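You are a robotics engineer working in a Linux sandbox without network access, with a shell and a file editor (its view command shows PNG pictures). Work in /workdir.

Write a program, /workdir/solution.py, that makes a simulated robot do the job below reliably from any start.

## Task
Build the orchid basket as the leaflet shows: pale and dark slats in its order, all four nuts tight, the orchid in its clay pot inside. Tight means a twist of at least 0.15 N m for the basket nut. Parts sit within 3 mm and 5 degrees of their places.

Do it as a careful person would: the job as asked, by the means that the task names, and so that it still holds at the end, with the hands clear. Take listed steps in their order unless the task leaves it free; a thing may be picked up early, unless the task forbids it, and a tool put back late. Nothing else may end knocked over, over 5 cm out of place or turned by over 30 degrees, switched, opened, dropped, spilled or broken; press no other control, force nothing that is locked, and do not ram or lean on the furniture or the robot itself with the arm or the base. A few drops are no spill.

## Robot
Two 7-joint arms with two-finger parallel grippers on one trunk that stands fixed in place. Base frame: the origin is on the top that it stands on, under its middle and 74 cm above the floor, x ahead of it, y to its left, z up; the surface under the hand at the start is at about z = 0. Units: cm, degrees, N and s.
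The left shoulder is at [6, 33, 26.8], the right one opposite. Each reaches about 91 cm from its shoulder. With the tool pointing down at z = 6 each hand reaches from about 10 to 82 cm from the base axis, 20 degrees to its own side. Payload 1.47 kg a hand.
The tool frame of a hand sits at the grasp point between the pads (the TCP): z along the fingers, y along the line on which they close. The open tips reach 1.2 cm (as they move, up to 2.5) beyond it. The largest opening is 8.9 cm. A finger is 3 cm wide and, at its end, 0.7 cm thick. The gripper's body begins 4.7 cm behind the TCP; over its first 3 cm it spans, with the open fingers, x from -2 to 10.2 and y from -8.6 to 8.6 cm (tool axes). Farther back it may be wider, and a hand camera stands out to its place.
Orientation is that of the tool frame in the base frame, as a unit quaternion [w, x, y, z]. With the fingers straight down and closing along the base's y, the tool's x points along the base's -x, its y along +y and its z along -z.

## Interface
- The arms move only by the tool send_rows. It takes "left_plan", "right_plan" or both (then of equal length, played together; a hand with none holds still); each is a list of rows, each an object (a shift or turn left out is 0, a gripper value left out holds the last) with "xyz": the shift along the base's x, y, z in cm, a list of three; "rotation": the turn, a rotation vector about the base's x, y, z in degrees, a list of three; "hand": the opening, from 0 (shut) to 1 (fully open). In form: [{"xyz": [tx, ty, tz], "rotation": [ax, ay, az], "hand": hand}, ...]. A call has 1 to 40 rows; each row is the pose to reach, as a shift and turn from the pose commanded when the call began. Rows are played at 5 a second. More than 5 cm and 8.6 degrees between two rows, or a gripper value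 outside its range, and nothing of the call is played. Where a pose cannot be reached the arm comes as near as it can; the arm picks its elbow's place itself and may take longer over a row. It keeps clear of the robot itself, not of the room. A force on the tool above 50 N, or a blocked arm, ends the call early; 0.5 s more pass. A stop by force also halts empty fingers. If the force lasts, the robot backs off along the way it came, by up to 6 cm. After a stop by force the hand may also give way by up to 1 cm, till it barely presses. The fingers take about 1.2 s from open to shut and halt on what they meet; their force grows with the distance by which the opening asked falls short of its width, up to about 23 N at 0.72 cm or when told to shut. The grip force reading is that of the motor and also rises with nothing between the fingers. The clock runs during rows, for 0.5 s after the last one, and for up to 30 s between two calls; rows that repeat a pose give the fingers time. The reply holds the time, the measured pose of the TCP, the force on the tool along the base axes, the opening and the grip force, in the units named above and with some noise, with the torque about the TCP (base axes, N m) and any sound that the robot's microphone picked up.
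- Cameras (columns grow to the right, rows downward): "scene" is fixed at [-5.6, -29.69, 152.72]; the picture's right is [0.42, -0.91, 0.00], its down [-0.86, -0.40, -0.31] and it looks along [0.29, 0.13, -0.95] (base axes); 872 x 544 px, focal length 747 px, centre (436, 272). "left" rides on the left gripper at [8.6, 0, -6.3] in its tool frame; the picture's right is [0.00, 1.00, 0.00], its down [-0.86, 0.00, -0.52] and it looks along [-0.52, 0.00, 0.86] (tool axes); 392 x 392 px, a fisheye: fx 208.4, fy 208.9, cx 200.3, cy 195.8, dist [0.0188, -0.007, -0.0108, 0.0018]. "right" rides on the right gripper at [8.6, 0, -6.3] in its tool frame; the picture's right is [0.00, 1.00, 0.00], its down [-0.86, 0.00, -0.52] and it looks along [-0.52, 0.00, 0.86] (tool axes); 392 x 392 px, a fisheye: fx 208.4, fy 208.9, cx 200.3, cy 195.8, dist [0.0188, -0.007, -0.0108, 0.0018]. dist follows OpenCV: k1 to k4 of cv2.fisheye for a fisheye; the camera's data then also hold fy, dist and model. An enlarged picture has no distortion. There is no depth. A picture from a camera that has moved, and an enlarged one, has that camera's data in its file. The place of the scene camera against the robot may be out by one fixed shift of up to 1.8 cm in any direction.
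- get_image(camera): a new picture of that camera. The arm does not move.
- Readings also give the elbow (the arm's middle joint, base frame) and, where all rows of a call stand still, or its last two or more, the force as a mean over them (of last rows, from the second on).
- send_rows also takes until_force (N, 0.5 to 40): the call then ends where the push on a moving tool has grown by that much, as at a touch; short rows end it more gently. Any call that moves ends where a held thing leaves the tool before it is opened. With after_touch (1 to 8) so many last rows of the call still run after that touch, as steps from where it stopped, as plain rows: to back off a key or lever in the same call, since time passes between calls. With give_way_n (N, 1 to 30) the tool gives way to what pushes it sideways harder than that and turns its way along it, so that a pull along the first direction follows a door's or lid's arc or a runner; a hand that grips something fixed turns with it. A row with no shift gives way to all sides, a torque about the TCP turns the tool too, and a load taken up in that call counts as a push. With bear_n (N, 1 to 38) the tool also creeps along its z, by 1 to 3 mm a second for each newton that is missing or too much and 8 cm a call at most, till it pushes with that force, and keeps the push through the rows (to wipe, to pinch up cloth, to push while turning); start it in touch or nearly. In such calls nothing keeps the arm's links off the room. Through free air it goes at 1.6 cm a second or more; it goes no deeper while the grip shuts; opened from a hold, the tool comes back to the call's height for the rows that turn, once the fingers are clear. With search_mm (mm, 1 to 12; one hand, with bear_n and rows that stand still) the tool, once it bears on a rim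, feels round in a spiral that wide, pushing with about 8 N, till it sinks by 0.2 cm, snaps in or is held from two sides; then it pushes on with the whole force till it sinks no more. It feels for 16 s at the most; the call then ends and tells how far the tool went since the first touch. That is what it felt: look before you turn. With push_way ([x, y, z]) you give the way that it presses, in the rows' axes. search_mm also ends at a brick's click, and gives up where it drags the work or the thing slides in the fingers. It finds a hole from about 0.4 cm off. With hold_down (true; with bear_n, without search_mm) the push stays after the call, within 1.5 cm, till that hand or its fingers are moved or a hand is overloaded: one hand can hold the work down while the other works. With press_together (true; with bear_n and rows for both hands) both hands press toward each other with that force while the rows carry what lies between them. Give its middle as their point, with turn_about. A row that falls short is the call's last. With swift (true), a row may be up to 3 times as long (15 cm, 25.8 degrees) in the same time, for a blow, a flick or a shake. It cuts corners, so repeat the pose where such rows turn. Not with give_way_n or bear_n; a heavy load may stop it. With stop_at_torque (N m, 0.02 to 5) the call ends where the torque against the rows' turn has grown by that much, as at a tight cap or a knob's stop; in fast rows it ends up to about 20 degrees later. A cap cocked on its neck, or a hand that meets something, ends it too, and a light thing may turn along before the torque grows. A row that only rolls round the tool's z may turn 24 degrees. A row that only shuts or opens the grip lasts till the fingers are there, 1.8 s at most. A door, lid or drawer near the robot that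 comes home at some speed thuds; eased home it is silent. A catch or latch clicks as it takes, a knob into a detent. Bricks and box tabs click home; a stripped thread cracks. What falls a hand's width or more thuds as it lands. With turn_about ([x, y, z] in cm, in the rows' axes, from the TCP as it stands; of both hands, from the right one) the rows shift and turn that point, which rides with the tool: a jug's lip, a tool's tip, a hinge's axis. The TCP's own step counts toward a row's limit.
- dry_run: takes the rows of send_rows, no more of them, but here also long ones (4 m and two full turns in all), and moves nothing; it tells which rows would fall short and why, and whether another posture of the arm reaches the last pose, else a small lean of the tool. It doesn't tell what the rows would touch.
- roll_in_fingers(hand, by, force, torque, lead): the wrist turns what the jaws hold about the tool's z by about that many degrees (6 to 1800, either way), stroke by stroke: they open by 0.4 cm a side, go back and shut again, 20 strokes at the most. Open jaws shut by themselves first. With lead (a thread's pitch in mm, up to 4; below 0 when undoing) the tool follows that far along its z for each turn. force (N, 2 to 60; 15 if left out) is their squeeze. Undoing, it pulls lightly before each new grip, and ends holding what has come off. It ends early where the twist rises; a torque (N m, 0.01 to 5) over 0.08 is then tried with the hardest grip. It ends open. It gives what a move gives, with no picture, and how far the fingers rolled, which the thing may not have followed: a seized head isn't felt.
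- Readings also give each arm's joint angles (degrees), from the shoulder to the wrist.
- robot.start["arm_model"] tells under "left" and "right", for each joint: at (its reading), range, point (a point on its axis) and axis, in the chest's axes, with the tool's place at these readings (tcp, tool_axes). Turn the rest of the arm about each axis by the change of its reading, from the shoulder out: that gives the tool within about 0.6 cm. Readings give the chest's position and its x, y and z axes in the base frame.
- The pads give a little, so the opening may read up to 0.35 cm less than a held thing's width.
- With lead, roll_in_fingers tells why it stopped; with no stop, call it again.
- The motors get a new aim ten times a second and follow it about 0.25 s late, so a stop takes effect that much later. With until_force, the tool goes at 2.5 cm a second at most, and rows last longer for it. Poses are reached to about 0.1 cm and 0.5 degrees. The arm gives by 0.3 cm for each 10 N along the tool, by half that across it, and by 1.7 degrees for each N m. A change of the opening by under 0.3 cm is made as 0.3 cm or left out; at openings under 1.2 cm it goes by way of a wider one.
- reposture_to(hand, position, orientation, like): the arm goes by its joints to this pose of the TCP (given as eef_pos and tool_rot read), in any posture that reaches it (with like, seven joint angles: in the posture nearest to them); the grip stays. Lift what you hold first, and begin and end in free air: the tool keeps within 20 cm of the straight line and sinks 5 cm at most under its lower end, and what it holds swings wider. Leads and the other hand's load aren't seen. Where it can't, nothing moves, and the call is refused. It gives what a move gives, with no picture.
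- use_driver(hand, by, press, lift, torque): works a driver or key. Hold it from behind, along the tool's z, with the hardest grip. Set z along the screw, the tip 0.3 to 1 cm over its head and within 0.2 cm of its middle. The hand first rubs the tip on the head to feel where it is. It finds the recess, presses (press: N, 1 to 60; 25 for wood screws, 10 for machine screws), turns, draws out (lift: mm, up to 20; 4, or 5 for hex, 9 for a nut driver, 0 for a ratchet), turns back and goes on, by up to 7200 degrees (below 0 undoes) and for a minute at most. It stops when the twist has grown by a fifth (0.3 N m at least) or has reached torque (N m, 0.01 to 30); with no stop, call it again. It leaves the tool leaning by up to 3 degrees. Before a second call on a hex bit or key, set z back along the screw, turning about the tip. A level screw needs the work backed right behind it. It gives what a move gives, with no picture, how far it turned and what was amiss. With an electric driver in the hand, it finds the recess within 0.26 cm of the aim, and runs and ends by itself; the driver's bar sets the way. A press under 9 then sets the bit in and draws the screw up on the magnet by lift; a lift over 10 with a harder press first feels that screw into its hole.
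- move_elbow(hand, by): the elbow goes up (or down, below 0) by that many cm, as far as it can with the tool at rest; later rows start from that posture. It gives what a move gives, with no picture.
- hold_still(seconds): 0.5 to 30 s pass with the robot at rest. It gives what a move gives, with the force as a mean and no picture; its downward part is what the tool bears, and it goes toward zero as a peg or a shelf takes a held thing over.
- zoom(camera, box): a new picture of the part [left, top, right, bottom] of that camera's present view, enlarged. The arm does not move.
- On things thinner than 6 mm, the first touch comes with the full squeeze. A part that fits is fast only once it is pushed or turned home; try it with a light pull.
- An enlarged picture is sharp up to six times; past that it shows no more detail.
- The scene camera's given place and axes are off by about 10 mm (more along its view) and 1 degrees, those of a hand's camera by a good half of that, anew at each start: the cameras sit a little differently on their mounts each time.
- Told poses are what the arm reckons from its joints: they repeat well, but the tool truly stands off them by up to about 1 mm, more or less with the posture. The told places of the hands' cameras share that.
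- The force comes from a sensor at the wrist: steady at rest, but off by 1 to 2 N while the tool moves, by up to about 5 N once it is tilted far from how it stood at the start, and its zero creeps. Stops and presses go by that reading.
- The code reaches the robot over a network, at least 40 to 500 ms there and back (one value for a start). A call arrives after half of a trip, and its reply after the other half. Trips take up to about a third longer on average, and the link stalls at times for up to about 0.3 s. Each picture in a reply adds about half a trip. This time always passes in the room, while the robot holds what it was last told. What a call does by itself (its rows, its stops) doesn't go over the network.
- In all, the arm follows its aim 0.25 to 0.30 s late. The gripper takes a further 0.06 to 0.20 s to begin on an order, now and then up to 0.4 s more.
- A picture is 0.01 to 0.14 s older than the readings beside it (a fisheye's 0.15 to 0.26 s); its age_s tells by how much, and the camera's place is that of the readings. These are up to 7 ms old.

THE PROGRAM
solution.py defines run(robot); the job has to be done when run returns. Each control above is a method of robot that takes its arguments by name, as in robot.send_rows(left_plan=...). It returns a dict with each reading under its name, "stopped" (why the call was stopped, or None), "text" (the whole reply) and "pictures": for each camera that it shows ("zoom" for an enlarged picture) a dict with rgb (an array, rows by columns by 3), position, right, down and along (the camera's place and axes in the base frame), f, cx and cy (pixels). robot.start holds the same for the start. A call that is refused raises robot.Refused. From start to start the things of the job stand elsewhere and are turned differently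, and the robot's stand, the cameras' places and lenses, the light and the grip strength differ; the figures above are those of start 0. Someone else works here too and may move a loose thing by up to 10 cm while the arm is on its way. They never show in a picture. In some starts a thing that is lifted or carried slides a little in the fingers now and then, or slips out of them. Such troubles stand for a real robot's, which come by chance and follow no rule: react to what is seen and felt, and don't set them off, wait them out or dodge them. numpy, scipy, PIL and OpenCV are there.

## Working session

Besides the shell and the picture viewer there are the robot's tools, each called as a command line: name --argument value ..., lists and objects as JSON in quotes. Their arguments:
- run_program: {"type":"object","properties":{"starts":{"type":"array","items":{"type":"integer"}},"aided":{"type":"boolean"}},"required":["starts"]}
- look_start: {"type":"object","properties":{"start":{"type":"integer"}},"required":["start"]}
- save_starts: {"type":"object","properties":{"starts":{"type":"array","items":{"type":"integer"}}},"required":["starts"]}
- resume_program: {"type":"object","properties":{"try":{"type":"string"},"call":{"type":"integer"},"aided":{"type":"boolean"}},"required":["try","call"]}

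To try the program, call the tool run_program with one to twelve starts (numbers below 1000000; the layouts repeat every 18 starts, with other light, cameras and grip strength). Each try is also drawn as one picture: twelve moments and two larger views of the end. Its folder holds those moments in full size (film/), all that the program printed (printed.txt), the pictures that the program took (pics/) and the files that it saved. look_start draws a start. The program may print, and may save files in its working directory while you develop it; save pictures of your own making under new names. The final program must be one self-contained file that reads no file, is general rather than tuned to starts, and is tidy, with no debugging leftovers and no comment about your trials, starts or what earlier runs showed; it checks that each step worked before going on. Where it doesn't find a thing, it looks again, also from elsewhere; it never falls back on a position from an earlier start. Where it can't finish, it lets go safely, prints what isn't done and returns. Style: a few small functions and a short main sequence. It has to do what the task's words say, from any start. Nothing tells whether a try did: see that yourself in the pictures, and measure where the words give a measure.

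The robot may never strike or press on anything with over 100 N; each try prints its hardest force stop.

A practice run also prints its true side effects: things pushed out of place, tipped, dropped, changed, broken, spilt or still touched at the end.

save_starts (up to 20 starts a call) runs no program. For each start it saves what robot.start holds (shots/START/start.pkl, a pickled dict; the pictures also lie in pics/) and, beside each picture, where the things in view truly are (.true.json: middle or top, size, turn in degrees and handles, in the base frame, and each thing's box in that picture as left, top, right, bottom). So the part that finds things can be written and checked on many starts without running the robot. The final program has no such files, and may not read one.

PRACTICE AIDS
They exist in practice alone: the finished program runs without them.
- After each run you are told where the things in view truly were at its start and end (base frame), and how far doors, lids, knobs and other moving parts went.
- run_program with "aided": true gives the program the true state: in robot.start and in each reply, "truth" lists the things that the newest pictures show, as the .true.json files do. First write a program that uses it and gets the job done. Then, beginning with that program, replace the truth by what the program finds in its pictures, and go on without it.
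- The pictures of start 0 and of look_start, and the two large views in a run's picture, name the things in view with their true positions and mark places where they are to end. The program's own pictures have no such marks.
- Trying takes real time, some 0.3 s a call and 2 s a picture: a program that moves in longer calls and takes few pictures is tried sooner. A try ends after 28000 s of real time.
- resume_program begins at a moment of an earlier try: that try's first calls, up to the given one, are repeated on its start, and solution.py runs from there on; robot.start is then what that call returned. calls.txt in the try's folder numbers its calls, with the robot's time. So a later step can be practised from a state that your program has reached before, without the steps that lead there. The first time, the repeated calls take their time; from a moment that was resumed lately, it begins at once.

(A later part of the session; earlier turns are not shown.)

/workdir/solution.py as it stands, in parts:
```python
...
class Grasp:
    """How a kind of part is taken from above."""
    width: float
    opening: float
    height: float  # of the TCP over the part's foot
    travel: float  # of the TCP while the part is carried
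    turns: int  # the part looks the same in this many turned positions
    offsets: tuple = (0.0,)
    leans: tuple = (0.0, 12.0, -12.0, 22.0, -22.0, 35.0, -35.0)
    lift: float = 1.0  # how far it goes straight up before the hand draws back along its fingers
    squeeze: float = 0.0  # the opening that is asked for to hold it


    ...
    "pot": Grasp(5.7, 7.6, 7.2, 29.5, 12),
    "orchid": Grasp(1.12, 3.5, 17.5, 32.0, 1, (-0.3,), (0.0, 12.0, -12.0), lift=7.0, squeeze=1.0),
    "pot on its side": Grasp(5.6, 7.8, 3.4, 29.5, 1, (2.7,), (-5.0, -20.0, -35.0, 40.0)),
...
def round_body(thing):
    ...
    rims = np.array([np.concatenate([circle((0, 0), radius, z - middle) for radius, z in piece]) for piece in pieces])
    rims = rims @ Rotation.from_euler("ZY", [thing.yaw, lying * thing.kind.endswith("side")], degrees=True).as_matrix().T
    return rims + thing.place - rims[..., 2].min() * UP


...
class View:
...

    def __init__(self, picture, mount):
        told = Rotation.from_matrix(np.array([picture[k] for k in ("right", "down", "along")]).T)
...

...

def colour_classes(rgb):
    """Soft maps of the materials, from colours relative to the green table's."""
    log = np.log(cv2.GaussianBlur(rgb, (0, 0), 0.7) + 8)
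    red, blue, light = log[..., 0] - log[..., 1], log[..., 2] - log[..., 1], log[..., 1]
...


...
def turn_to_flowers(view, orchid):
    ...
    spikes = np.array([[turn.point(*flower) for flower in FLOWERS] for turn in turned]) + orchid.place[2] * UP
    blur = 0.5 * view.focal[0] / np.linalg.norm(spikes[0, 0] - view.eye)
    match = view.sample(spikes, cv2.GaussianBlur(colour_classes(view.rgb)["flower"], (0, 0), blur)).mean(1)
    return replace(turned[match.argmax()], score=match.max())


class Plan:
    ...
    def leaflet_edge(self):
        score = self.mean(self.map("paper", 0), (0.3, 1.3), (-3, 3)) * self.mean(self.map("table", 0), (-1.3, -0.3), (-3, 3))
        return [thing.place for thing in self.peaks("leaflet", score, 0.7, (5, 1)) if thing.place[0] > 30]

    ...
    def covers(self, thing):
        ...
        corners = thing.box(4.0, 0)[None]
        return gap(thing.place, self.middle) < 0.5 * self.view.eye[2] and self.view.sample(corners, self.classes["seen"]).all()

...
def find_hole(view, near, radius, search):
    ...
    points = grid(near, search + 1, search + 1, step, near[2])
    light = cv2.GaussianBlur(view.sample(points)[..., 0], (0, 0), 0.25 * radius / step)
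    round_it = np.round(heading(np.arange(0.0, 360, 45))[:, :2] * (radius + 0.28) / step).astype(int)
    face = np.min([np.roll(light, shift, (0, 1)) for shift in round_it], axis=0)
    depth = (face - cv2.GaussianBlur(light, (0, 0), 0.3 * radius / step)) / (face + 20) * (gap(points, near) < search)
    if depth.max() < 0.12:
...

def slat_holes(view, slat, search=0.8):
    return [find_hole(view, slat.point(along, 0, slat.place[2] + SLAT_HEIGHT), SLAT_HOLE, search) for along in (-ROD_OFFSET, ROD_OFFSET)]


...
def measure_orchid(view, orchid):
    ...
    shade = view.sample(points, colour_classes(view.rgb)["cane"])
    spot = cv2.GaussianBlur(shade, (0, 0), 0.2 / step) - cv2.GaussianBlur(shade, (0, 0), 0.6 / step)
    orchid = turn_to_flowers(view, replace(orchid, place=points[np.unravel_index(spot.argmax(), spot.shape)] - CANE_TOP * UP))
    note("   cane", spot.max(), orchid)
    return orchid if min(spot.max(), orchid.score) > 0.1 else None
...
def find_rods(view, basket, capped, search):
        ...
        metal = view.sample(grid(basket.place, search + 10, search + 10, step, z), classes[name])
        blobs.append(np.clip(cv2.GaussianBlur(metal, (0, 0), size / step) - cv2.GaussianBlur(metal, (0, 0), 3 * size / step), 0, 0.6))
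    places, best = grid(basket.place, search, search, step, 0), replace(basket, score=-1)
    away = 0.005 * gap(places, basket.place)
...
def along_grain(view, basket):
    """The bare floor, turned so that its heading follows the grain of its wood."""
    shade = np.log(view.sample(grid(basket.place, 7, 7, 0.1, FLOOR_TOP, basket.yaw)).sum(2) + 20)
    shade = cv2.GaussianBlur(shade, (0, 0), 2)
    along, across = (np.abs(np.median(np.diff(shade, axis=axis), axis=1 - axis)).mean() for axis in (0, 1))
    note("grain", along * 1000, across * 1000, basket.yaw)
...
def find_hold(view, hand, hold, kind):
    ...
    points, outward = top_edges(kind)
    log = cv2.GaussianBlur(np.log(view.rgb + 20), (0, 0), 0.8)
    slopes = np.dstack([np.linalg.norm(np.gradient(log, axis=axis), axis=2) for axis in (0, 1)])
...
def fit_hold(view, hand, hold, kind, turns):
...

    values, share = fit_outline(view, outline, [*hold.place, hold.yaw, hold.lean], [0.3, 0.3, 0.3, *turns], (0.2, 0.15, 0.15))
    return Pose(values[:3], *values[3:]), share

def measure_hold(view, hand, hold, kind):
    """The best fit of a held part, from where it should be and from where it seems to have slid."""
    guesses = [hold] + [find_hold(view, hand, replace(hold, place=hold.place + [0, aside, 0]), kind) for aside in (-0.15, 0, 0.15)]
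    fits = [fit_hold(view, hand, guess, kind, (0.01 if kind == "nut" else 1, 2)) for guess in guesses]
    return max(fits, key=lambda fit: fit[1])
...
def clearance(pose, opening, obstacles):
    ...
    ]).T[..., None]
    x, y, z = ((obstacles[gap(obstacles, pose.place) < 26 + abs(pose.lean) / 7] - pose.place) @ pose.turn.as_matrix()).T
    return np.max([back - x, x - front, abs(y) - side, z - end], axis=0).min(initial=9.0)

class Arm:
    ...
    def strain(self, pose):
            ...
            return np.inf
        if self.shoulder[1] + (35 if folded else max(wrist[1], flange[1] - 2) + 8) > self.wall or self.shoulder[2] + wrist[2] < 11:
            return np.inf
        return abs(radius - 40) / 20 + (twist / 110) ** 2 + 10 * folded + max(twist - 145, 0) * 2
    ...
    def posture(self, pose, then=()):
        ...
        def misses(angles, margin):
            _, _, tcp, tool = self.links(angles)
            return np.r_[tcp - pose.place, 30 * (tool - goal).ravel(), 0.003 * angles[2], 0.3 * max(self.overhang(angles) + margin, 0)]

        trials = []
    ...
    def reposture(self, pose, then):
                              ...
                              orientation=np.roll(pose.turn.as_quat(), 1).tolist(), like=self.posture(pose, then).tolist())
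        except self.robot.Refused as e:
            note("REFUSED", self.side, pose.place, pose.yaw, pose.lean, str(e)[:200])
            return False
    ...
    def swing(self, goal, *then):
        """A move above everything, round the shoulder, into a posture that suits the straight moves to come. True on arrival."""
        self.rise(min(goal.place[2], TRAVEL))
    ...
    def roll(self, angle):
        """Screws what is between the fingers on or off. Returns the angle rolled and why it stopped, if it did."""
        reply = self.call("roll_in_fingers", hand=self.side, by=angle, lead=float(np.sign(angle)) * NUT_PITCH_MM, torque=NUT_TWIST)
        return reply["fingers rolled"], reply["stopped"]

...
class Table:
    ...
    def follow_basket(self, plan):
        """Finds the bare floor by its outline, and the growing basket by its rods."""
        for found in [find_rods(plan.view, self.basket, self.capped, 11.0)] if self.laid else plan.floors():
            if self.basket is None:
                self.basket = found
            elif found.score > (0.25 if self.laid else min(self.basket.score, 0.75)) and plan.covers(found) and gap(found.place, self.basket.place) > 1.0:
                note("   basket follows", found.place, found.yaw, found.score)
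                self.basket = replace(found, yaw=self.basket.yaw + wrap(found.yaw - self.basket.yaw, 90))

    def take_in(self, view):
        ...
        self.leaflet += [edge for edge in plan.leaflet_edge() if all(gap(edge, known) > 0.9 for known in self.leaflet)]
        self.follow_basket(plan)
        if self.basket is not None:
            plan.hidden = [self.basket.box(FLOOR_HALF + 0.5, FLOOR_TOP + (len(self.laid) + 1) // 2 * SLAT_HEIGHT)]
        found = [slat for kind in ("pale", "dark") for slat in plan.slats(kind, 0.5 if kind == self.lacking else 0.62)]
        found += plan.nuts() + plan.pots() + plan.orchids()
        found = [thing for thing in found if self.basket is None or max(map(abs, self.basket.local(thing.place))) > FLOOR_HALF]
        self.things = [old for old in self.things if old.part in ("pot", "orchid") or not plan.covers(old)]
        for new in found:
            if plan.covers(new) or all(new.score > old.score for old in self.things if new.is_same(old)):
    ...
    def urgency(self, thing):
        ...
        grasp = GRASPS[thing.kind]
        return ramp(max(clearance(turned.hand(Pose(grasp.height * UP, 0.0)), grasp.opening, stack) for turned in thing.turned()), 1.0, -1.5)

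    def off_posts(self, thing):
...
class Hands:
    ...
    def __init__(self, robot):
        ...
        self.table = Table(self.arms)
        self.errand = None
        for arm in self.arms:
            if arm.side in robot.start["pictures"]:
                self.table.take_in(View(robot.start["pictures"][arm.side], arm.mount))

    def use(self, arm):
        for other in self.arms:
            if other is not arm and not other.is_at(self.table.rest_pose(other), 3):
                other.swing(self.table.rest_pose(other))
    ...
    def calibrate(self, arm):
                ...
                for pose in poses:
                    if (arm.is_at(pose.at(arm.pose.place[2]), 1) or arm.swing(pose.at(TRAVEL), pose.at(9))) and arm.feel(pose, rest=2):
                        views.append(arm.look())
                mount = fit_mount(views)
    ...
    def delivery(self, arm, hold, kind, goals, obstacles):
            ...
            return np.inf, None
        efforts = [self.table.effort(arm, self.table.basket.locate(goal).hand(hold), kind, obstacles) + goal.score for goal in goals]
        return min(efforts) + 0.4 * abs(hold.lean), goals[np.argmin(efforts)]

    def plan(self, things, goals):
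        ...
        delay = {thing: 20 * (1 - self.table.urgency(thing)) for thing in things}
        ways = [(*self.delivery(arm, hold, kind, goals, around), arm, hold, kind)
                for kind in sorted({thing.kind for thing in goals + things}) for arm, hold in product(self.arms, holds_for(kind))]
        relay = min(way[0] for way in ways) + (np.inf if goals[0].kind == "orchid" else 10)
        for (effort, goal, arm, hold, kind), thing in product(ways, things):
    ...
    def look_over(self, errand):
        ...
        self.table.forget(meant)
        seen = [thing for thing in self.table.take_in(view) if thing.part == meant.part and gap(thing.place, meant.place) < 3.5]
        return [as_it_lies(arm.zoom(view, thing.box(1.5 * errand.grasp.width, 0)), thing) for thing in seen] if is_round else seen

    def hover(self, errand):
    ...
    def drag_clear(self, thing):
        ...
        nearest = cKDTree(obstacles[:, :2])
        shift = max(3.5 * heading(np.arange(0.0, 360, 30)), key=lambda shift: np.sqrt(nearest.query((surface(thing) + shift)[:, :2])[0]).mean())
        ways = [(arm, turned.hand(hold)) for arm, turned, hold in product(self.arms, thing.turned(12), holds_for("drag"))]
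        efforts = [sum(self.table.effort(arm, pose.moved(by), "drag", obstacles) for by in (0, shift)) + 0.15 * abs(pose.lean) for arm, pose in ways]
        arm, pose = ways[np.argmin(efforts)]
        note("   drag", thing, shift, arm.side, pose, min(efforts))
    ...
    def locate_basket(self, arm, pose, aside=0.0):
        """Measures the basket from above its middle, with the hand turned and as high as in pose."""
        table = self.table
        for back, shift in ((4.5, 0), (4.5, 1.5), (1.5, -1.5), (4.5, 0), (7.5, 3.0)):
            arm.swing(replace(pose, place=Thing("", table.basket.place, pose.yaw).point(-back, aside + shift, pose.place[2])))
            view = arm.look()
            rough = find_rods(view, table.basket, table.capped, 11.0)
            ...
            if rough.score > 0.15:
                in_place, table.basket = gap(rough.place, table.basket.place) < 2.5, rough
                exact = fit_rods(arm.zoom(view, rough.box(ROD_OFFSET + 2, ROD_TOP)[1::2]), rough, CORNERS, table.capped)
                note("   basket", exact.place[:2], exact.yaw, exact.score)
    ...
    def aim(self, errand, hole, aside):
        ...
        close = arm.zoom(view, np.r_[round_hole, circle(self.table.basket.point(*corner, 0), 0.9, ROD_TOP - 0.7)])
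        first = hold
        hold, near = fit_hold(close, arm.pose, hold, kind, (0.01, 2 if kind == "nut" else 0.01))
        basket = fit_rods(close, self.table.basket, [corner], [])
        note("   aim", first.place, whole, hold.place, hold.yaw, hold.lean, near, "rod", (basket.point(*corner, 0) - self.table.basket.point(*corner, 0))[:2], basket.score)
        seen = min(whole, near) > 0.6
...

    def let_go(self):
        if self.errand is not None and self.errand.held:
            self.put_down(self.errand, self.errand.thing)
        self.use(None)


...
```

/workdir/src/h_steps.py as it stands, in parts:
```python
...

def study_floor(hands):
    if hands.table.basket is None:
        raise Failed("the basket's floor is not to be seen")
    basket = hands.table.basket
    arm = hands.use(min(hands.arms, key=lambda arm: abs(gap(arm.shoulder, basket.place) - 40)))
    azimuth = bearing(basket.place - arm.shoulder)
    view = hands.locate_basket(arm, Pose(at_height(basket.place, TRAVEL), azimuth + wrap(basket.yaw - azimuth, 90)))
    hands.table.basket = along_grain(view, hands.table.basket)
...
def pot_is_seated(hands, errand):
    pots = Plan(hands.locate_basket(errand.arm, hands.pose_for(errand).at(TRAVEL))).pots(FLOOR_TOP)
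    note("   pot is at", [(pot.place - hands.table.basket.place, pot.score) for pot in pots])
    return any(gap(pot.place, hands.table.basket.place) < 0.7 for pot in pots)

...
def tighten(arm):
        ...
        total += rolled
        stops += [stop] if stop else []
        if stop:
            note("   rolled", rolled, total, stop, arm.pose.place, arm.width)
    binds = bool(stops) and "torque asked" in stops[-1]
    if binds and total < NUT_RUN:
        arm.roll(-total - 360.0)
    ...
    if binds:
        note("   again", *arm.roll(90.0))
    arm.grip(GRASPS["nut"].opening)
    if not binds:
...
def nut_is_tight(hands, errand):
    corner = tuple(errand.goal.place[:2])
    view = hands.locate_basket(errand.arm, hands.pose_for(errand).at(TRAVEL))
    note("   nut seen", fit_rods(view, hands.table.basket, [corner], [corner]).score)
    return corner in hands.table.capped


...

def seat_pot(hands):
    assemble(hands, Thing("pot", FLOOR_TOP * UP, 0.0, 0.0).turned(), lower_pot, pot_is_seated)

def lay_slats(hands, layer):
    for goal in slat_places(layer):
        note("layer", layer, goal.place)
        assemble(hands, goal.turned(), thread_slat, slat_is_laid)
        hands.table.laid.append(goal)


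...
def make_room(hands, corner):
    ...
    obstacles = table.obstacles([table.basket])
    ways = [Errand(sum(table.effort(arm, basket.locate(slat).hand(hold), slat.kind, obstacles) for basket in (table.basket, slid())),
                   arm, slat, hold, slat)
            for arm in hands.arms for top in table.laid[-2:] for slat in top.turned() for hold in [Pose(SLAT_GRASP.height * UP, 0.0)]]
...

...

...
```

run_program --starts '[88,86,75,54]' --aided true

```text
start 88: the program ran to its end; ended at 377 s after 214 calls; force stops 0; side effects: none; picture: runs/028_start88/film.png
truly, at the start (base frame, cm): basket floor middle [34.0, -11.4, 5.7], turned 1.0 degrees; clay pot middle [59.7, 15.5, 3.8], turned 107.0 degrees; orchid middle [49.6, 16.8, 10.5], turned -81.0 degrees; pale basket slat middle [40.3, 1.2, 0.6], turned 7.0 degrees; pale basket slat middle [31.7, 6.8, 0.6], turned -3.0 degrees; pale basket slat middle [32.4, 11.7, 0.6], turned -1.0 degrees; pale basket slat middle [34.6, 16.1, 0.6], turned -3.0 degrees; dark basket slat middle [52.3, -17.9, 0.6], turned -117.0 degrees; dark basket slat middle [21.2, -27.5, 0.6], turned -11.0 degrees; dark basket slat middle [34.7, -34.4, 0.6], turned -1.0 degrees; dark basket slat middle [54.5, -44.5, 0.6], turned 102.0 degrees; pale basket slat middle [34.3, 25.2, 0.6], turned -4.0 degrees; pale basket slat middle [45.8, 34.2, 0.6], turned 41.0 degrees; pale basket slat middle [32.2, -54.5, 0.6], turned -3.0 degrees; pale basket slat middle [32.7, -65.2, 0.6], turned -66.0 degrees; dark basket slat middle [29.8, -43.7, 0.6], turned 11.0 degrees
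truly, at the end (base frame, cm): basket floor middle [34.0, -11.4, 5.7], turned 1.0 degrees; clay pot middle [59.7, 15.5, 3.8], turned 107.0 degrees; orchid middle [49.3, 16.5, 10.5], turned -75.0 degrees; pale basket slat middle [40.3, 1.2, 0.6], turned 7.0 degrees; pale basket slat middle [31.7, 6.8, 0.6], turned -3.0 degrees; pale basket slat middle [32.4, 11.7, 0.6], turned -1.0 degrees; pale basket slat middle [34.6, 16.1, 0.6], turned -3.0 degrees; dark basket slat middle [52.3, -17.9, 0.6], turned -117.0 degrees; dark basket slat middle [21.2, -27.5, 0.6], turned -11.0 degrees; dark basket slat middle [34.7, -34.4, 0.6], turned -1.0 degrees; dark basket slat middle [54.5, -44.5, 0.6], turned 102.0 degrees; pale basket slat middle [34.3, 25.2, 0.6], turned -4.0 degrees; pale basket slat middle [45.8, 34.2, 0.6], turned 41.0 degrees; pale basket slat middle [32.2, -54.5, 0.6], turned -3.0 degrees; pale basket slat middle [32.7, -65.2, 0.6], turned -66.0 degrees; dark basket slat middle [29.8, -43.7, 0.6], turned 11.0 degrees
max elbow y 35.71 side 48.72540097512257 cpu 49 {'reposture_to': 97, 'get_image': 0, 'send_rows': 242, 'hold_still': 37, 'zoom': 0}

start 86: the program ran to its end; ended at 362 s after 216 calls; force stops 0; side effects: none; picture: runs/028_start86/film.png
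truly, at the start (base frame, cm): basket floor middle [36.0, -13.0, 5.7], turned -90.0 degrees; clay pot middle [64.4, 21.1, 3.8], turned -161.0 degrees; orchid middle [48.3, 22.2, 10.5], turned -89.0 degrees; pale basket slat middle [25.7, 0.5, 0.6], turned -171.0 degrees; pale basket slat middle [33.7, 6.6, 0.6], turned -6.0 degrees; pale basket slat middle [32.2, 11.8, 0.6], turned -4.0 degrees; pale basket slat middle [34.5, 16.6, 0.6], turned -2.0 degrees; dark basket slat middle [53.1, -44.6, 0.6], turned -175.0 degrees; dark basket slat middle [31.7, -32.9, 0.6], turned 1.0 degrees; dark basket slat middle [26.9, -27.1, 0.6], turned 14.0 degrees; dark basket slat middle [26.9, -59.2, 0.6], turned -156.0 degrees; pale basket slat middle [31.1, 22.4, 0.6], turned -2.0 degrees; pale basket slat middle [24.3, 29.3, 0.6], turned 8.0 degrees; pale basket slat middle [43.3, -50.0, 0.6], turned -7.0 degrees; pale basket slat middle [51.4, -57.7, 0.6], turned 6.0 degrees; dark basket slat middle [26.3, -41.8, 0.6], turned -139.0 degrees
truly, at the end (base frame, cm): basket floor middle [36.0, -13.0, 5.7], turned -90.0 degrees; clay pot middle [64.4, 21.1, 3.8], turned -161.0 degrees; orchid middle [48.8, 21.5, 10.5], turned -95.0 degrees; pale basket slat middle [25.7, 0.5, 0.6], turned -171.0 degrees; pale basket slat middle [33.7, 6.6, 0.6], turned -6.0 degrees; pale basket slat middle [32.2, 11.8, 0.6], turned -4.0 degrees; pale basket slat middle [34.5, 16.6, 0.6], turned -2.0 degrees; dark basket slat middle [53.1, -44.6, 0.6], turned -175.0 degrees; dark basket slat middle [31.7, -32.9, 0.6], turned 1.0 degrees; dark basket slat middle [26.9, -27.1, 0.6], turned 14.0 degrees; dark basket slat middle [26.9, -59.2, 0.6], turned -156.0 degrees; pale basket slat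 middle [31.1, 22.4, 0.6], turned -2.0 degrees; pale basket slat middle [24.3, 29.3, 0.6], turned 8.0 degrees; pale basket slat middle [43.3, -50.0, 0.6], turned -7.0 degrees; pale basket slat middle [51.4, -57.7, 0.6], turned 6.0 degrees; dark basket slat middle [26.3, -41.8, 0.6], turned -139.0 degrees
max elbow y 39.1 side 49.13991735253792 cpu 49 {'reposture_to': 91, 'get_image': 0, 'send_rows': 235, 'hold_still': 36, 'zoom': 0}

start 75: the program ran to its end; ended at 370 s after 217 calls; force stops 0; side effects: none; picture: runs/028_start75/film.png
truly, at the start (base frame, cm): basket floor middle [39.3, -20.0, 5.7], turned 85.0 degrees; clay pot middle [47.6, -3.9, 3.8], turned -96.0 degrees; orchid middle [48.9, 12.8, 10.5], turned -73.0 degrees; pale basket slat middle [34.4, -4.0, 0.6], turned -8.0 degrees; pale basket slat middle [34.0, 2.1, 0.6], turned 0.0 degrees; pale basket slat middle [31.1, 6.9, 0.6], turned 2.0 degrees; pale basket slat middle [34.0, 11.0, 0.6], turned 1.0 degrees; dark basket slat middle [23.3, -38.4, 0.6], turned -174.0 degrees; dark basket slat middle [22.6, -12.5, 0.6], turned -82.0 degrees; dark basket slat middle [43.4, -38.8, 0.6], turned 63.0 degrees; dark basket slat middle [55.3, -56.7, 0.6], turned -83.0 degrees; pale basket slat middle [31.3, 16.5, 0.6], turned 3.0 degrees; pale basket slat middle [29.2, 24.6, 0.6], turned 11.0 degrees; pale basket slat middle [63.9, -43.1, 0.6], turned -6.0 degrees; pale basket slat middle [20.1, -60.7, 0.6], turned 174.0 degrees; dark basket slat middle [42.7, -54.9, 0.6], turned -178.0 degrees
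truly, at the end (base frame, cm): basket floor middle [39.3, -20.0, 5.7], turned 85.0 degrees; clay pot middle [47.6, -3.9, 3.8], turned -96.0 degrees; orchid middle [48.7, 12.8, 10.5], turned -73.0 degrees; pale basket slat middle [34.4, -4.0, 0.6], turned -8.0 degrees; pale basket slat middle [34.0, 2.1, 0.6], turned 0.0 degrees; pale basket slat middle [31.1, 6.9, 0.6], turned 2.0 degrees; pale basket slat middle [34.0, 11.0, 0.6], turned 1.0 degrees; dark basket slat middle [23.3, -38.4, 0.6], turned -174.0 degrees; dark basket slat middle [22.6, -12.5, 0.6], turned -82.0 degrees; dark basket slat middle [43.4, -38.8, 0.6], turned 63.0 degrees; dark basket slat middle [55.3, -56.7, 0.6], turned -83.0 degrees; pale basket slat middle [31.3, 16.5, 0.6], turned 3.0 degrees; pale basket slat middle [29.2, 24.6, 0.6], turned 11.0 degrees; pale basket slat middle [63.9, -43.1, 0.6], turned -6.0 degrees; pale basket slat middle [20.1, -60.7, 0.6], turned 174.0 degrees; dark basket slat middle [42.7, -54.9, 0.6], turned -178.0 degrees
max elbow y 31.81 side 43.76635773841687 cpu 49 {'reposture_to': 106, 'get_image': 0, 'send_rows': 229, 'hold_still': 35, 'zoom': 0}

start 54: the program ran to its end; ended at 377 s after 210 calls; force stops 0; side effects: none; picture: runs/028_start54/film.png
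truly, at the start (base frame, cm): basket floor middle [36.0, -13.0, 5.7], turned -90.0 degrees; clay pot middle [44.6, 3.3, 3.8], turned -12.0 degrees; orchid middle [53.6, 20.1, 10.5], turned -62.0 degrees; pale basket slat middle [23.9, 0.2, 0.6], turned -13.0 degrees; pale basket slat middle [29.7, 7.2, 0.6], turned -3.0 degrees; pale basket slat middle [31.7, 13.2, 0.6], turned -178.0 degrees; pale basket slat middle [22.6, 37.9, 0.6], turned -85.0 degrees; dark basket slat middle [26.3, -26.7, 0.6], turned 2.0 degrees; dark basket slat middle [49.1, -15.1, 0.6], turned 96.0 degrees; dark basket slat middle [21.8, -37.8, 0.6], turned 30.0 degrees; dark basket slat middle [34.0, -65.4, 0.6], turned -147.0 degrees; pale basket slat middle [33.6, 18.9, 0.6], turned 3.0 degrees; pale basket slat middle [35.4, 25.3, 0.6], turned -6.0 degrees; pale basket slat middle [58.0, -45.5, 0.6], turned -65.0 degrees; pale basket slat middle [34.2, -57.3, 0.6], turned 1.0 degrees; dark basket slat middle [40.7, -42.6, 0.6], turned -60.0 degrees
truly, at the end (base frame, cm): basket floor middle [36.0, -13.0, 5.7], turned -90.0 degrees; clay pot middle [44.6, 3.3, 3.8], turned -12.0 degrees; orchid middle [54.0, 20.0, 10.5], turned -65.0 degrees; pale basket slat middle [23.9, 0.2, 0.6], turned -13.0 degrees; pale basket slat middle [29.7, 7.2, 0.6], turned -3.0 degrees; pale basket slat middle [31.7, 13.2, 0.6], turned -178.0 degrees; pale basket slat middle [22.6, 37.9, 0.6], turned -85.0 degrees; dark basket slat middle [26.3, -26.7, 0.6], turned 2.0 degrees; dark basket slat middle [49.1, -15.1, 0.6], turned 96.0 degrees; dark basket slat middle [21.8, -37.8, 0.6], turned 30.0 degrees; dark basket slat middle [34.0, -65.4, 0.6], turned -147.0 degrees; pale basket slat middle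 [33.6, 18.9, 0.6], turned 3.0 degrees; pale basket slat middle [35.4, 25.3, 0.6], turned -6.0 degrees; pale basket slat middle [58.0, -45.5, 0.6], turned -65.0 degrees; pale basket slat middle [34.2, -57.3, 0.6], turned 1.0 degrees; dark basket slat middle [40.7, -42.6, 0.6], turned -60.0 degrees
max elbow y 40.4 side 48.97967356215116 cpu 48 {'reposture_to': 94, 'get_image': 0, 'send_rows': 244, 'hold_still': 39, 'zoom': 0}
```

```bash
cd /workdir; for s in 88 86 75 54; do echo == $s; grep -E "GRIP|no land" runs/028_start$s/notes.txt | cut -c1-200; done
```

```text
== 88
 146 #62 GRIP 0 dt 1.8 w1.07 g7.6 | up False w0.93 g0.1 w0.93 g0.0
 168 #78 GRIP 1 dt 1.9 w1.13 g4.9 w1.13 g4.8 w1.13 g4.8 w1.13 g4.7 w1.13 g4.4 | up True w1.13 g4.6 w1.13 g4.9
 185 #89 GRIP 2 dt 1.5 w1.07 g7.6 | up True w1.07 g7.2 w1.07 g7.2
 205 #101 GRIP 0 dt 2.0 w1.13 g4.6 | up True w1.13 g4.7 w1.13 g4.8
 230 #118 GRIP 1 dt 1.8 w1.13 g2.1 w1.16 g3.1 w1.16 g3.4 w1.16 g3.4 w1.16 g3.2 | up True w1.16 g3.5 w1.16 g3.4
 248 #129 GRIP 2 dt 2.1 w1.07 g7.5 | up True w1.07 g7.2 w1.07 g7.0
 265 #140 GRIP 0 dt 1.5 w1.13 g4.3 | up True w1.13 g4.4 w1.13 g4.2
 288 #155 GRIP 1 dt 2.0 w1.39 g0.1 w1.07 g3.1 w1.04 g0.0 w1.07 g16.2 w1.25 g3.2 | up True w1.13 g3.2 w1.13 g3.5
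 310 #169 GRIP 2 dt 2.1 w1.07 g8.7 | up True w1.07 g8.5 w1.07 g8.7
 329 #181 GRIP 0 dt 2.1 w1.07 g14.8 | up False w0.93 g0.2 w0.93 g0.0
 349 #196 GRIP 1 dt 2.1 w1.13 g5.4 w1.13 g4.2 w1.13 g4.5 w1.13 g5.0 w1.13 g4.5 | up True w1.13 g5.0 w1.13 g4.0
 371 #210 GRIP 2 dt 1.7 w1.07 g7.9 | up True w1.07 g9.2 w1.07 g7.9
== 86
 138 #59 GRIP 0 dt 1.8 w1.08 g1.2 | up True w1.16 g3.6 w1.16 g2.6
 163 #77 GRIP 1 dt 2.0 w1.12 g8.2 w1.96 g0.2 w1.04 g2.6 w1.12 g3.7 w1.12 g4.0 | up True w1.12 g4.2 w1.12 g4.1
 183 #90 GRIP 2 dt 2.0 w1.08 g8.2 | up True w1.08 g8.0 w1.08 g8.2
 201 #102 GRIP 0 dt 1.8 w1.08 g6.4 | up False w1.96 g0.0 w0.99 g0.1
 222 #120 GRIP 1 dt 1.2 w1.16 g4.1 w1.16 g3.6 w1.16 g3.3 w1.16 g3.4 w1.16 g3.6 | up True w1.16 g3.7 w1.16 g3.7
 241 #132 GRIP 2 dt 1.9 w1.08 g8.4 | up True w1.04 g8.4 w1.04 g8.3
 261 #146 GRIP 0 dt 1.9 w1.12 g1.8 | up True w1.12 g3.2 w1.12 g3.6
 284 #162 GRIP 1 dt 1.8 w1.08 g1.0 w1.12 g3.5 w1.12 g2.9 w1.12 g4.0 w1.12 g3.9 | up True w1.12 g3.7 w1.12 g4.0
 302 #174 GRIP 2 dt 1.9 w1.08 g8.6 | up True w1.08 g8.9 w1.08 g8.0
 319 #185 GRIP 0 dt 1.9 w1.12 g2.8 | up False w0.99 g0.1 w0.99 g0.0
 338 #200 GRIP 1 dt 1.4 w1.12 g5.0 w1.12 g4.8 w1.12 g4.9 w1.12 g4.1 w1.12 g4.4 | up True w1.12 g4.2 w1.12 g4.1
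 356 #212 GRIP 2 dt 1.9 w1.04 g8.2 | up True w1.08 g9.3 w1.04 g7.7
== 75
 138 #58 GRIP 0 dt 1.7 w1.12 g4.8 | up True w1.12 g5.2 w1.12 g5.3
 159 #73 GRIP 1 dt 1.5 w1.16 g4.8 w1.12 g3.9 w1.12 g4.7 w1.12 g4.3 w1.12 g4.7 | up True w1.12 g4.1 w1.12 g3.7
 179 #86 GRIP 2 dt 2.0 w1.08 g8.7 | up True w1.08 g8.4 w1.08 g8.2
 196 #97 GRIP 0 dt 1.9 w1.12 g4.7 | up True w1.12 g5.1 w1.12 g5.2
 216 #112 GRIP 1 dt 1.5 w1.16 g4.7 w1.16 g3.6 w1.16 g4.0 w1.16 g4.3 w1.16 g3.8 | up True w1.16 g4.0 w1.16 g4.1
 236 #125 GRIP 2 dt 2.0 w1.08 g9.1 | up True w1.08 g8.8 w1.08 g8.4
 253 #136 GRIP 0 dt 2.0 w1.12 g2.8 | up True w1.16 g3.8 w1.16 g3.3
 279 #155 GRIP 1 dt 1.8 w1.12 g4.2 w1.12 g4.8 w1.12 g5.4 w1.12 g5.1 w1.12 g5.2 | up True w1.12 g4.9 w1.12 g4.8
 300 #169 GRIP 2 dt 2.0 w1.08 g9.3 | up True w1.08 g9.6 w1.08 g8.9
 319 #182 GRIP 0 dt 2.0 w1.12 g9.6 | up True w1.16 g4.4 w1.16 g3.8
 343 #199 GRIP 1 dt 1.8 w1.08 g3.6 w1.24 g2.7 w1.12 g5.3 w1.12 g4.6 w1.12 g4.1 | up True w1.12 g4.8 w1.12 g4.4
 364 #213 GRIP 2 dt 2.0 w1.08 g8.2 | up True w1.08 g7.7 w1.08 g8.7
== 54
 139 #57 GRIP 0 dt 1.8 w1.12 g4.5 | up True w1.12 g4.7 w1.12 g4.9
 164 #74 GRIP 1 dt 1.8 w1.08 g5.7 w1.52 g0.8 w1.08 g3.2 w1.37 g1.1 w1.16 g3.8 | up True w1.16 g3.7 w1.12 g3.9
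 182 #85 GRIP 2 dt 1.8 w1.08 g8.0 | up True w1.08 g7.5 w1.08 g8.0
 201 #96 GRIP 0 dt 1.7 w1.12 g6.2 | up False w0.97 g0.1 w0.97 g0.0
 221 #111 GRIP 1 dt 1.8 w1.08 g3.2 w1.96 g0.0 w1.12 g4.1 w1.12 g3.3 w1.12 g3.6 | up True w1.12 g3.7 w1.12 g3.5
 241 #123 GRIP 2 dt 2.1 w1.08 g7.9 | up True w1.08 g7.8 w1.08 g7.4
 259 #134 GRIP 0 dt 1.3 w1.16 g6.6 | up True w1.16 g3.4 w1.16 g3.4
 284 #151 GRIP 1 dt 1.5 w1.12 g6.3 w1.12 g2.4 w1.16 g3.8 w1.16 g4.0 w1.16 g3.8 | up True w1.16 g3.3 w1.16 g3.4
 306 #165 GRIP 2 dt 1.8 w1.08 g7.1 | up True w1.08 g7.5 w1.08 g6.8
 325 #177 GRIP 0 dt 1.7 w1.12 g5.5 | up True w1.12 g4.7 w1.12 g5.2
 348 #192 GRIP 1 dt 1.8 w1.12 g5.0 w1.12 g4.9 w1.12 g5.1 w1.12 g5.0 w1.12 g4.8 | up True w1.12 g4.2 w1.12 g4.1
 371 #206 GRIP 2 dt 2.2 w1.08 g8.0 | up True w1.08 g7.8 w1.08 g7.9
```

```bash
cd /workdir
cp -r src src_old7; cat ed.py; python3 -m pyflakes --version; python3 -m black --version; python3 -m pycodestyle --version; python3 --version
awk 'length>132 && !/note\(/ {print FILENAME":"FNR": "length}' src/*.py
```

```text
def sub(f,a,b):
    import glob
    f=glob.glob('/workdir/src/%s_*.py'%f)[0] if len(f)==1 else f
    s=open(f).read(); assert s.count(a)==1,(f,a,s.count(a)); open(f,'w').write(s.replace(a,b))
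Python 3.13.15
src/d_fit.py:66: 137
src/d_fit.py:129: 134
src/e_arm.py:102: 135
src/f_table.py:43: 154
src/f_table.py:86: 140
src/g_job.py:97: 135
src/g_job.py:109: 133
src/g_job.py:178: 144
src/g_job.py:180: 149
src/h_steps.py:175: 133
src/h_steps.py:177: 134
python3.13: No module named pyflakes
python3.13: No module named black
python3.13: No module named pycodestyle
```

```bash
cd /workdir; cat > e4.py <<'E'
from ed import sub
sub('a','lift=7.0, squeeze=1.0)','lift=7.0, squeeze=0.85)')
sub('a','''    squeeze: float = 0.0  # the opening that is asked for to hold it''','''    squeeze: float = 0.0  # the opening that is asked for to hold it; a plant gets a light grip''')
sub('a','''    width: float
    opening: float
''','''    width: float
    opening: float  # of the fingers while they come down round it
''')
sub('a','''    offsets: tuple = (0.0,)
''','''    offsets: tuple = (0.0,)  # of the grip along the part
''')
sub('a','''    rims = rims @ Rotation.from_euler("ZY", [thing.yaw, lying * thing.kind.endswith("side")], degrees=True).as_matrix().T
''','''    tilt = lying if thing.kind.endswith("side") else 0.0
    rims = rims @ Rotation.from_euler("ZY", [thing.yaw, tilt], degrees=True).as_matrix().T
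''')
sub('d','''    return [find_hole(view, slat.point(along, 0, slat.place[2] + SLAT_HEIGHT), SLAT_HOLE, search) for along in (-ROD_OFFSET, ROD_OFFSET)]
''','''    top = slat.place[2] + SLAT_HEIGHT
    return [find_hole(view, slat.point(along, 0, top), SLAT_HOLE, search) for along in (-ROD_OFFSET, ROD_OFFSET)]
''')
sub('d','''        blobs.append(np.clip(cv2.GaussianBlur(metal, (0, 0), size / step) - cv2.GaussianBlur(metal, (0, 0), 3 * size / step), 0, 0.6))
''','''        blobs.append(np.clip(blur(metal, size / step) - blur(metal, 3 * size / step), 0, 0.6))
''')
sub('b','''def colour_classes(rgb):''','''def blur(image, sigma):
    return cv2.GaussianBlur(image, (0, 0), sigma)


def colour_classes(rgb):''')
sub('b','cv2.GaussianBlur(rgb, (0, 0), 0.7)','blur(rgb, 0.7)')
sub('c','''    blur = 0.5 * view.focal[0] / np.linalg.norm(spikes[0, 0] - view.eye)
    match = view.sample(spikes, cv2.GaussianBlur(colour_classes(view.rgb)["flower"], (0, 0), blur)).mean(1)''','''    size = 0.5 * view.focal[0] / np.linalg.norm(spikes[0, 0] - view.eye)
    match = view.sample(spikes, blur(colour_classes(view.rgb)["flower"], size)).mean(1)''')
sub('c','''        return gap(thing.place, self.middle) < 0.5 * self.view.eye[2] and self.view.sample(corners, self.classes["seen"]).all()''','''        near = gap(thing.place, self.middle) < 0.5 * self.view.eye[2]
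        return near and self.view.sample(corners, self.classes["seen"]).all()''')
sub('c','''        score = self.mean(self.map("paper", 0), (0.3, 1.3), (-3, 3)) * self.mean(self.map("table", 0), (-1.3, -0.3), (-3, 3))
''','''        paper, table = self.map("paper", 0), self.map("table", 0)
        score = self.mean(paper, (0.3, 1.3), (-3, 3)) * self.mean(table, (-1.3, -0.3), (-3, 3))
''')
sub('d','cv2.GaussianBlur(view.sample(points)[..., 0], (0, 0), 0.25 * radius / step)','blur(view.sample(points)[..., 0], 0.25 * radius / step)')
sub('d','cv2.GaussianBlur(light, (0, 0), 0.3 * radius / step)','blur(light, 0.3 * radius / step)')
sub('d','cv2.GaussianBlur(shade, (0, 0), 0.2 / step) - cv2.GaussianBlur(shade, (0, 0), 0.6 / step)','blur(shade, 0.2 / step) - blur(shade, 0.6 / step)')
sub('d','''    orchid = turn_to_flowers(view, replace(orchid, place=points[np.unravel_index(spot.argmax(), spot.shape)] - CANE_TOP * UP))
''','''    top = points[np.unravel_index(spot.argmax(), spot.shape)]
    orchid = turn_to_flowers(view, replace(orchid, place=top - CANE_TOP * UP))
''')
sub('d','''    shade = np.log(view.sample(grid(basket.place, 7, 7, 0.1, FLOOR_TOP, basket.yaw)).sum(2) + 20)
    shade = cv2.GaussianBlur(shade, (0, 0), 2)
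''','''    shade = blur(np.log(view.sample(grid(basket.place, 7, 7, 0.1, FLOOR_TOP, basket.yaw)).sum(2) + 20), 2)
''')
sub('d','cv2.GaussianBlur(np.log(view.rgb + 20), (0, 0), 0.8)','blur(np.log(view.rgb + 20), 0.8)')
sub('d','''    guesses = [hold] + [find_hold(view, hand, replace(hold, place=hold.place + [0, aside, 0]), kind) for aside in (-0.15, 0, 0.15)]
''','''    guesses = [hold] + [find_hold(view, hand, hold.moved([0, aside, 0]), kind) for aside in (-0.15, 0, 0.15)]
''')
sub('d','''    values, share = fit_outline(view, outline, [*hold.place, hold.yaw, hold.lean], [0.3, 0.3, 0.3, *turns], (0.2, 0.15, 0.15))
''','''    start = [*hold.place, hold.yaw, hold.lean]
    values, share = fit_outline(view, outline, start, [0.3, 0.3, 0.3, *turns], (0.2, 0.15, 0.15))
''')
sub('e','''            return np.r_[tcp - pose.place, 30 * (tool - goal).ravel(), 0.003 * angles[2], 0.3 * max(self.overhang(angles) + margin, 0)]
''','''            past_wall = max(self.overhang(angles) + margin, 0)
            return np.r_[tcp - pose.place, 30 * (tool - goal).ravel(), 0.003 * angles[2], 0.3 * past_wall]
''')
sub('e','''        except self.robot.Refused as e:
            note("REFUSED", self.side, pose.place, pose.yaw, pose.lean, str(e)[:200])''','''        except self.robot.Refused:
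            note("REFUSED", self.side, pose.place, pose.yaw, pose.lean)''')
sub('e','''        if self.shoulder[1] + (35 if folded else max(wrist[1], flange[1] - 2) + 8) > self.wall or self.shoulder[2] + wrist[2] < 11:
''','''        sweep = 35 if folded else max(wrist[1], flange[1] - 2) + 8
        if self.shoulder[1] + sweep > self.wall or self.shoulder[2] + wrist[2] < 11:
''')
sub('e','''    x, y, z = ((obstacles[gap(obstacles, pose.place) < 26 + abs(pose.lean) / 7] - pose.place) @ pose.turn.as_matrix()).T
''','''    near = obstacles[gap(obstacles, pose.place) < 26 + abs(pose.lean) / 7]
    x, y, z = ((near - pose.place) @ pose.turn.as_matrix()).T
''')
sub('e','''        """A move above everything, round the shoulder, into a posture that suits the straight moves to come. True on arrival."""''','''        """A high move round the shoulder, into a posture that suits the straight moves to come. True on arrival."""''')
sub('e','''        reply = self.call("roll_in_fingers", hand=self.side, by=angle, lead=float(np.sign(angle)) * NUT_PITCH_MM, torque=NUT_TWIST)
''','''        lead = NUT_PITCH_MM if angle > 0 else -NUT_PITCH_MM
        reply = self.call("roll_in_fingers", hand=self.side, by=angle, lead=lead, torque=NUT_TWIST)
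''')
sub('f','''        for found in [find_rods(plan.view, self.basket, self.capped, 11.0)] if self.laid else plan.floors():
            if self.basket is None:
                self.basket = found
            elif found.score > (0.25 if self.laid else min(self.basket.score, 0.75)) and plan.covers(found) and gap(found.place, self.basket.place) > 1.0:
''','''        for found in [find_rods(plan.view, self.basket, self.capped, 11.0)] if self.laid else plan.floors():
            if self.basket is None:
                self.basket = found
            sure = found.score > (0.25 if self.laid else min(self.basket.score, 0.75)) and plan.covers(found)
            if sure and gap(found.place, self.basket.place) > 1.0:
''')
sub('f','''        return ramp(max(clearance(turned.hand(Pose(grasp.height * UP, 0.0)), grasp.opening, stack) for turned in thing.turned()), 1.0, -1.5)
''','''        poses = [turned.hand(Pose(grasp.height * UP, 0.0)) for turned in thing.turned()]
        return ramp(max(clearance(pose, grasp.opening, stack) for pose in poses), 1.0, -1.5)
''')
sub('f','''        self.follow_basket(plan)
        if self.basket is not None:
            plan.hidden = [self.basket.box(FLOOR_HALF + 0.5, FLOOR_TOP + (len(self.laid) + 1) // 2 * SLAT_HEIGHT)]
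        found = [slat for kind in ("pale", "dark") for slat in plan.slats(kind, 0.5 if kind == self.lacking else 0.62)]
        found += plan.nuts() + plan.pots() + plan.orchids()
        found = [thing for thing in found if self.basket is None or max(map(abs, self.basket.local(thing.place))) > FLOOR_HALF]
''','''        self.follow_basket(plan)
        if self.basket is not None:
            plan.hidden = [self.basket.box(FLOOR_HALF + 0.5, FLOOR_TOP + (len(self.laid) + 1) // 2 * SLAT_HEIGHT)]
        found = [slat for kind in ("pale", "dark") for slat in plan.slats(kind, 0.5 if kind == self.lacking else 0.62)]
        found += plan.nuts() + plan.pots() + plan.orchids()
        if self.basket is not None:
            found = [thing for thing in found if max(map(abs, self.basket.local(thing.place))) > FLOOR_HALF]
''')
sub('g','''        self.errand = None
        for arm in self.arms:
            if arm.side in robot.start["pictures"]:
                self.table.take_in(View(robot.start["pictures"][arm.side], arm.mount))
''','''        self.errand = None
''')
sub('g','''                    if (arm.is_at(pose.at(arm.pose.place[2]), 1) or arm.swing(pose.at(TRAVEL), pose.at(9))) and arm.feel(pose, rest=2):
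''','''                    above = arm.is_at(pose.at(arm.pose.place[2]), 1) or arm.swing(pose.at(TRAVEL), pose.at(9))
                    if above and arm.feel(pose, rest=2):
''')
sub('g','''        efforts = [self.table.effort(arm, self.table.basket.locate(goal).hand(hold), kind, obstacles) + goal.score for goal in goals]
''','''        table = self.table
        efforts = [table.effort(arm, table.basket.locate(goal).hand(hold), kind, obstacles) + goal.score for goal in goals]
''')
sub('g','''        ways = [(*self.delivery(arm, hold, kind, goals, around), arm, hold, kind)
                for kind in sorted({thing.kind for thing in goals + things}) for arm, hold in product(self.arms, holds_for(kind))]
''','''        kinds = sorted({thing.kind for thing in goals + things})
        ways = [(*self.delivery(arm, hold, kind, goals, around), arm, hold, kind)
                for kind in kinds for arm, hold in product(self.arms, holds_for(kind))]
''')
sub('g','''        seen = [thing for thing in self.table.take_in(view) if thing.part == meant.part and gap(thing.place, meant.place) < 3.5]
        return [as_it_lies(arm.zoom(view, thing.box(1.5 * errand.grasp.width, 0)), thing) for thing in seen] if is_round else seen
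''','''        found = self.table.take_in(view)
        seen = [thing for thing in found if thing.part == meant.part and gap(thing.place, meant.place) < 3.5]
        if is_round:
            return [as_it_lies(arm.zoom(view, thing.box(1.5 * errand.grasp.width, 0)), thing) for thing in seen]
        return seen
''')
sub('g','''        shift = max(3.5 * heading(np.arange(0.0, 360, 30)), key=lambda shift: np.sqrt(nearest.query((surface(thing) + shift)[:, :2])[0]).mean())
''','''        shifts = 3.5 * heading(np.arange(0.0, 360, 30))
        shift = max(shifts, key=lambda by: np.sqrt(nearest.query((surface(thing) + by)[:, :2])[0]).mean())
''')
sub('g','''        efforts = [sum(self.table.effort(arm, pose.moved(by), "drag", obstacles) for by in (0, shift)) + 0.15 * abs(pose.lean) for arm, pose in ways]
''','''        efforts = [0.15 * abs(pose.lean) + sum(self.table.effort(arm, pose.moved(by), "drag", obstacles) for by in (0, shift))
                   for arm, pose in ways]
''')
sub('g','''        first = hold
''','')
sub('g','''note("   aim", first.place, whole''','''note("   aim", whole''')
sub('g','''                in_place, table.basket = gap(rough.place, table.basket.place) < 2.5, rough
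''','''                in_place = gap(rough.place, table.basket.place) < 2.5
                table.basket = rough
''')
sub('g','''            arm.swing(replace(pose, place=Thing("", table.basket.place, pose.yaw).point(-back, aside + shift, pose.place[2])))
''','''            frame = replace(table.basket, yaw=pose.yaw)
            arm.swing(replace(pose, place=frame.point(-back, aside + shift, pose.place[2])))
''')
sub('g','''    def let_go(self):
        if self.errand is not None and self.errand.held:
            self.put_down(self.errand, self.errand.thing)
        self.use(None)''','''    def let_go(self):
        """Puts back what a hand still holds, and takes both hands away."""
        if self.errand is not None and self.errand.held:
            self.put_down(self.errand, self.errand.thing)
        self.use(None)''')
sub('g','''    def use(self, arm):
''','''    def use(self, arm):
        """Sends the other arm to rest."""
''')
sub('h','''        stops += [stop] if stop else []
        if stop:
            note("   rolled", rolled, total, stop, arm.pose.place, arm.width)
''','''        if stop:
            stops.append(stop)
            note("   rolled", rolled, total, stop, arm.pose.place, arm.width)
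''')
sub('h','''        note("   again", *arm.roll(90.0))
''','''        arm.roll(90.0)
''')
sub('h','''    corner = tuple(errand.goal.place[:2])
    view = hands.locate_basket(errand.arm, hands.pose_for(errand).at(TRAVEL))
    note("   nut seen", fit_rods(view, hands.table.basket, [corner], [corner]).score)
    return corner in hands.table.capped
''','''    hands.locate_basket(errand.arm, hands.pose_for(errand).at(TRAVEL))
    return tuple(errand.goal.place[:2]) in hands.table.capped
''')
sub('h','''    ways = [Errand(sum(table.effort(arm, basket.locate(slat).hand(hold), slat.kind, obstacles) for basket in (table.basket, slid())),
                   arm, slat, hold, slat)
            for arm in hands.arms for top in table.laid[-2:] for slat in top.turned() for hold in [Pose(SLAT_GRASP.height * UP, 0.0)]]
    errand = min(ways, key=lambda way: way.cost)
''','''    hold, errand = Pose(SLAT_GRASP.height * UP, 0.0), Errand(np.inf)
    for arm, slat in product(hands.arms, [slat for top in table.laid[-2:] for slat in top.turned()]):
        cost = sum(table.effort(arm, basket.locate(slat).hand(hold), slat.kind, obstacles) for basket in (table.basket, slid()))
        if cost < errand.cost:
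            errand = Errand(cost, arm, slat, hold, slat)
''')
sub('h','''room, shift, turn, errand.arm.side, errand.cost)''','''room, shift, turn, errand.cost)''')
sub('h','''def lay_slats(hands, layer):
    for goal in slat_places(layer):
        note("layer", layer, goal.place)
        assemble(hands, goal.turned(), thread_slat, slat_is_laid)
        hands.table.laid.append(goal)
''','''def lay_slats(hands):
    for layer in range(len(LAYERS)):
        for goal in slat_places(layer):
            note("layer", layer, goal.place)
            assemble(hands, goal.turned(), thread_slat, slat_is_laid)
            hands.table.laid.append(goal)
''')
s=open('src/h_steps.py').read()
open('src/h_steps.py','w').write(s[:s.index('def run(robot):')]+'''def run(robot):
    hands = Hands(robot)
    DEV['hands'] = hands
    steps = {"find the parts": look_round, "seat the pot": seat_pot, "lay the slats": lay_slats,
             "tighten the nuts": fit_nuts, "plant the orchid": plant_orchid}
    try:
        for name in list(steps):
            steps[name](hands)
            del steps[name]
        print("The basket is built.")
        note("ALL DONE")
    except (Failed, robot.Refused, ValueError) as trouble:
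        print(f"Stopped: {trouble}. Not done: {', '.join(steps)}.")
        note("Not done:", trouble)
    hands.let_go()
    dump(hands)
''')
sub('h','''def plant_orchid(hands):''','''def fit_nuts(hands):
    for corner in sorted(CORNERS, key=lambda corner: nearest_shoulder(hands, corner)[0]):
        fit_nut(hands, corner)


def plant_orchid(hands):''')
sub('h','''def seat_pot(hands):''','''def look_round(hands):
    for arm in hands.arms:
        hands.table.take_in(arm.look())
    hands.survey()
    report(hands)
    for arm in hands.arms:
        hands.calibrate(arm)
    study_floor(hands)


def seat_pot(hands):''')
sub('h','''def study_floor(hands):
    if hands.table.basket is None:
''','''def study_floor(hands):
    """Measures the bare floor; the first layer of slats goes along its grain."""
    for round_number in (1, 2):
        if hands.table.basket is None:
            hands.survey(round_number)
    if hands.table.basket is None:
''')
E
python3 e4.py
cat > fin.py <<'E'
import glob,re,ast,sys,builtins
parts=[]
for f in sorted(glob.glob('/workdir/src/[a-z]_*.py')):
    L=[l for l in open(f).read().split('\n') if not re.match(r"\s*(note\(|DEV\[|report\(hands\)|dump\(hands\))",l)]
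    parts.append('\n'.join(L).strip('\n'))
s='\n\n\n'.join(parts)+'\n'
s=re.sub(r'\n{4,}','\n\n\n',s)
T=ast.parse(s); assert 'note(' not in s and 'DEV' not in s
open('/workdir/solution.py','w').write(s); open('/workdir/final.py','w').write(s)
# crude lint: unused locals/globals, undefined names
G={n.name for n in T.body if isinstance(n,(ast.FunctionDef,ast.ClassDef))}|{x.id for n in T.body if isinstance(n,ast.Assign) for x in ast.walk(n) if isinstance(x,ast.Name) and isinstance(x.ctx,ast.Store)}|{(a.asname or a.name) for n in T.body if isinstance(n,(ast.Import,ast.ImportFrom)) for a in n.names}
loads={x.id for x in ast.walk(T) if isinstance(x,ast.Name) and isinstance(x.ctx,ast.Load)}; attrs={x.attr for x in ast.walk(T) if isinstance(x,ast.Attribute)}
print('unused globals',G-loads-{'run'})
tops=[n for n in T.body if isinstance(n,ast.FunctionDef)]+[m for n in T.body if isinstance(n,ast.ClassDef) for m in n.body if isinstance(m,ast.FunctionDef)]
for f in tops:
    st={x.id for x in ast.walk(f) if isinstance(x,ast.Name) and isinstance(x.ctx,ast.Store)}|{x.arg for x in ast.walk(f) if isinstance(x,ast.arg)}|{x.name for x in ast.walk(f) if isinstance(x,(ast.FunctionDef,ast.ExceptHandler)) and x is not f and x.name}
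    ld={x.id for x in ast.walk(f) if isinstance(x,ast.Name) and isinstance(x.ctx,ast.Load)}
    if st-ld-{'_','self'}: print(f.name,'unused',st-ld-{'_','self'})
    if ld-st-G-set(dir(builtins)): print(f.name,'UNDEFINED',ld-st-G-set(dir(builtins)))
    if st&G: print(f.name,'shadows',st&G)
    if f.name not in loads|attrs|{'run','__init__'}: print('unused function',f.name)
print(len(s.split('\n')),'lines; long:',[(i+1,len(l)) for i,l in enumerate(s.split('\n')) if len(l)>128])
E
python3 fin.py
```

```text
unused globals set()
gap shadows {'a', 'b'}
box shadows {'a', 'b'}
1546 lines; long: [(773, 129), (1028, 129)]
```

save_starts --starts '[80,77]'

```text
shots/80: start.pkl, pics/000_scene.true.json, pics/000_right.true.json, pics/000_left.true.json
shots/77: start.pkl, pics/000_scene.true.json, pics/000_right.true.json, pics/000_left.true.json
```

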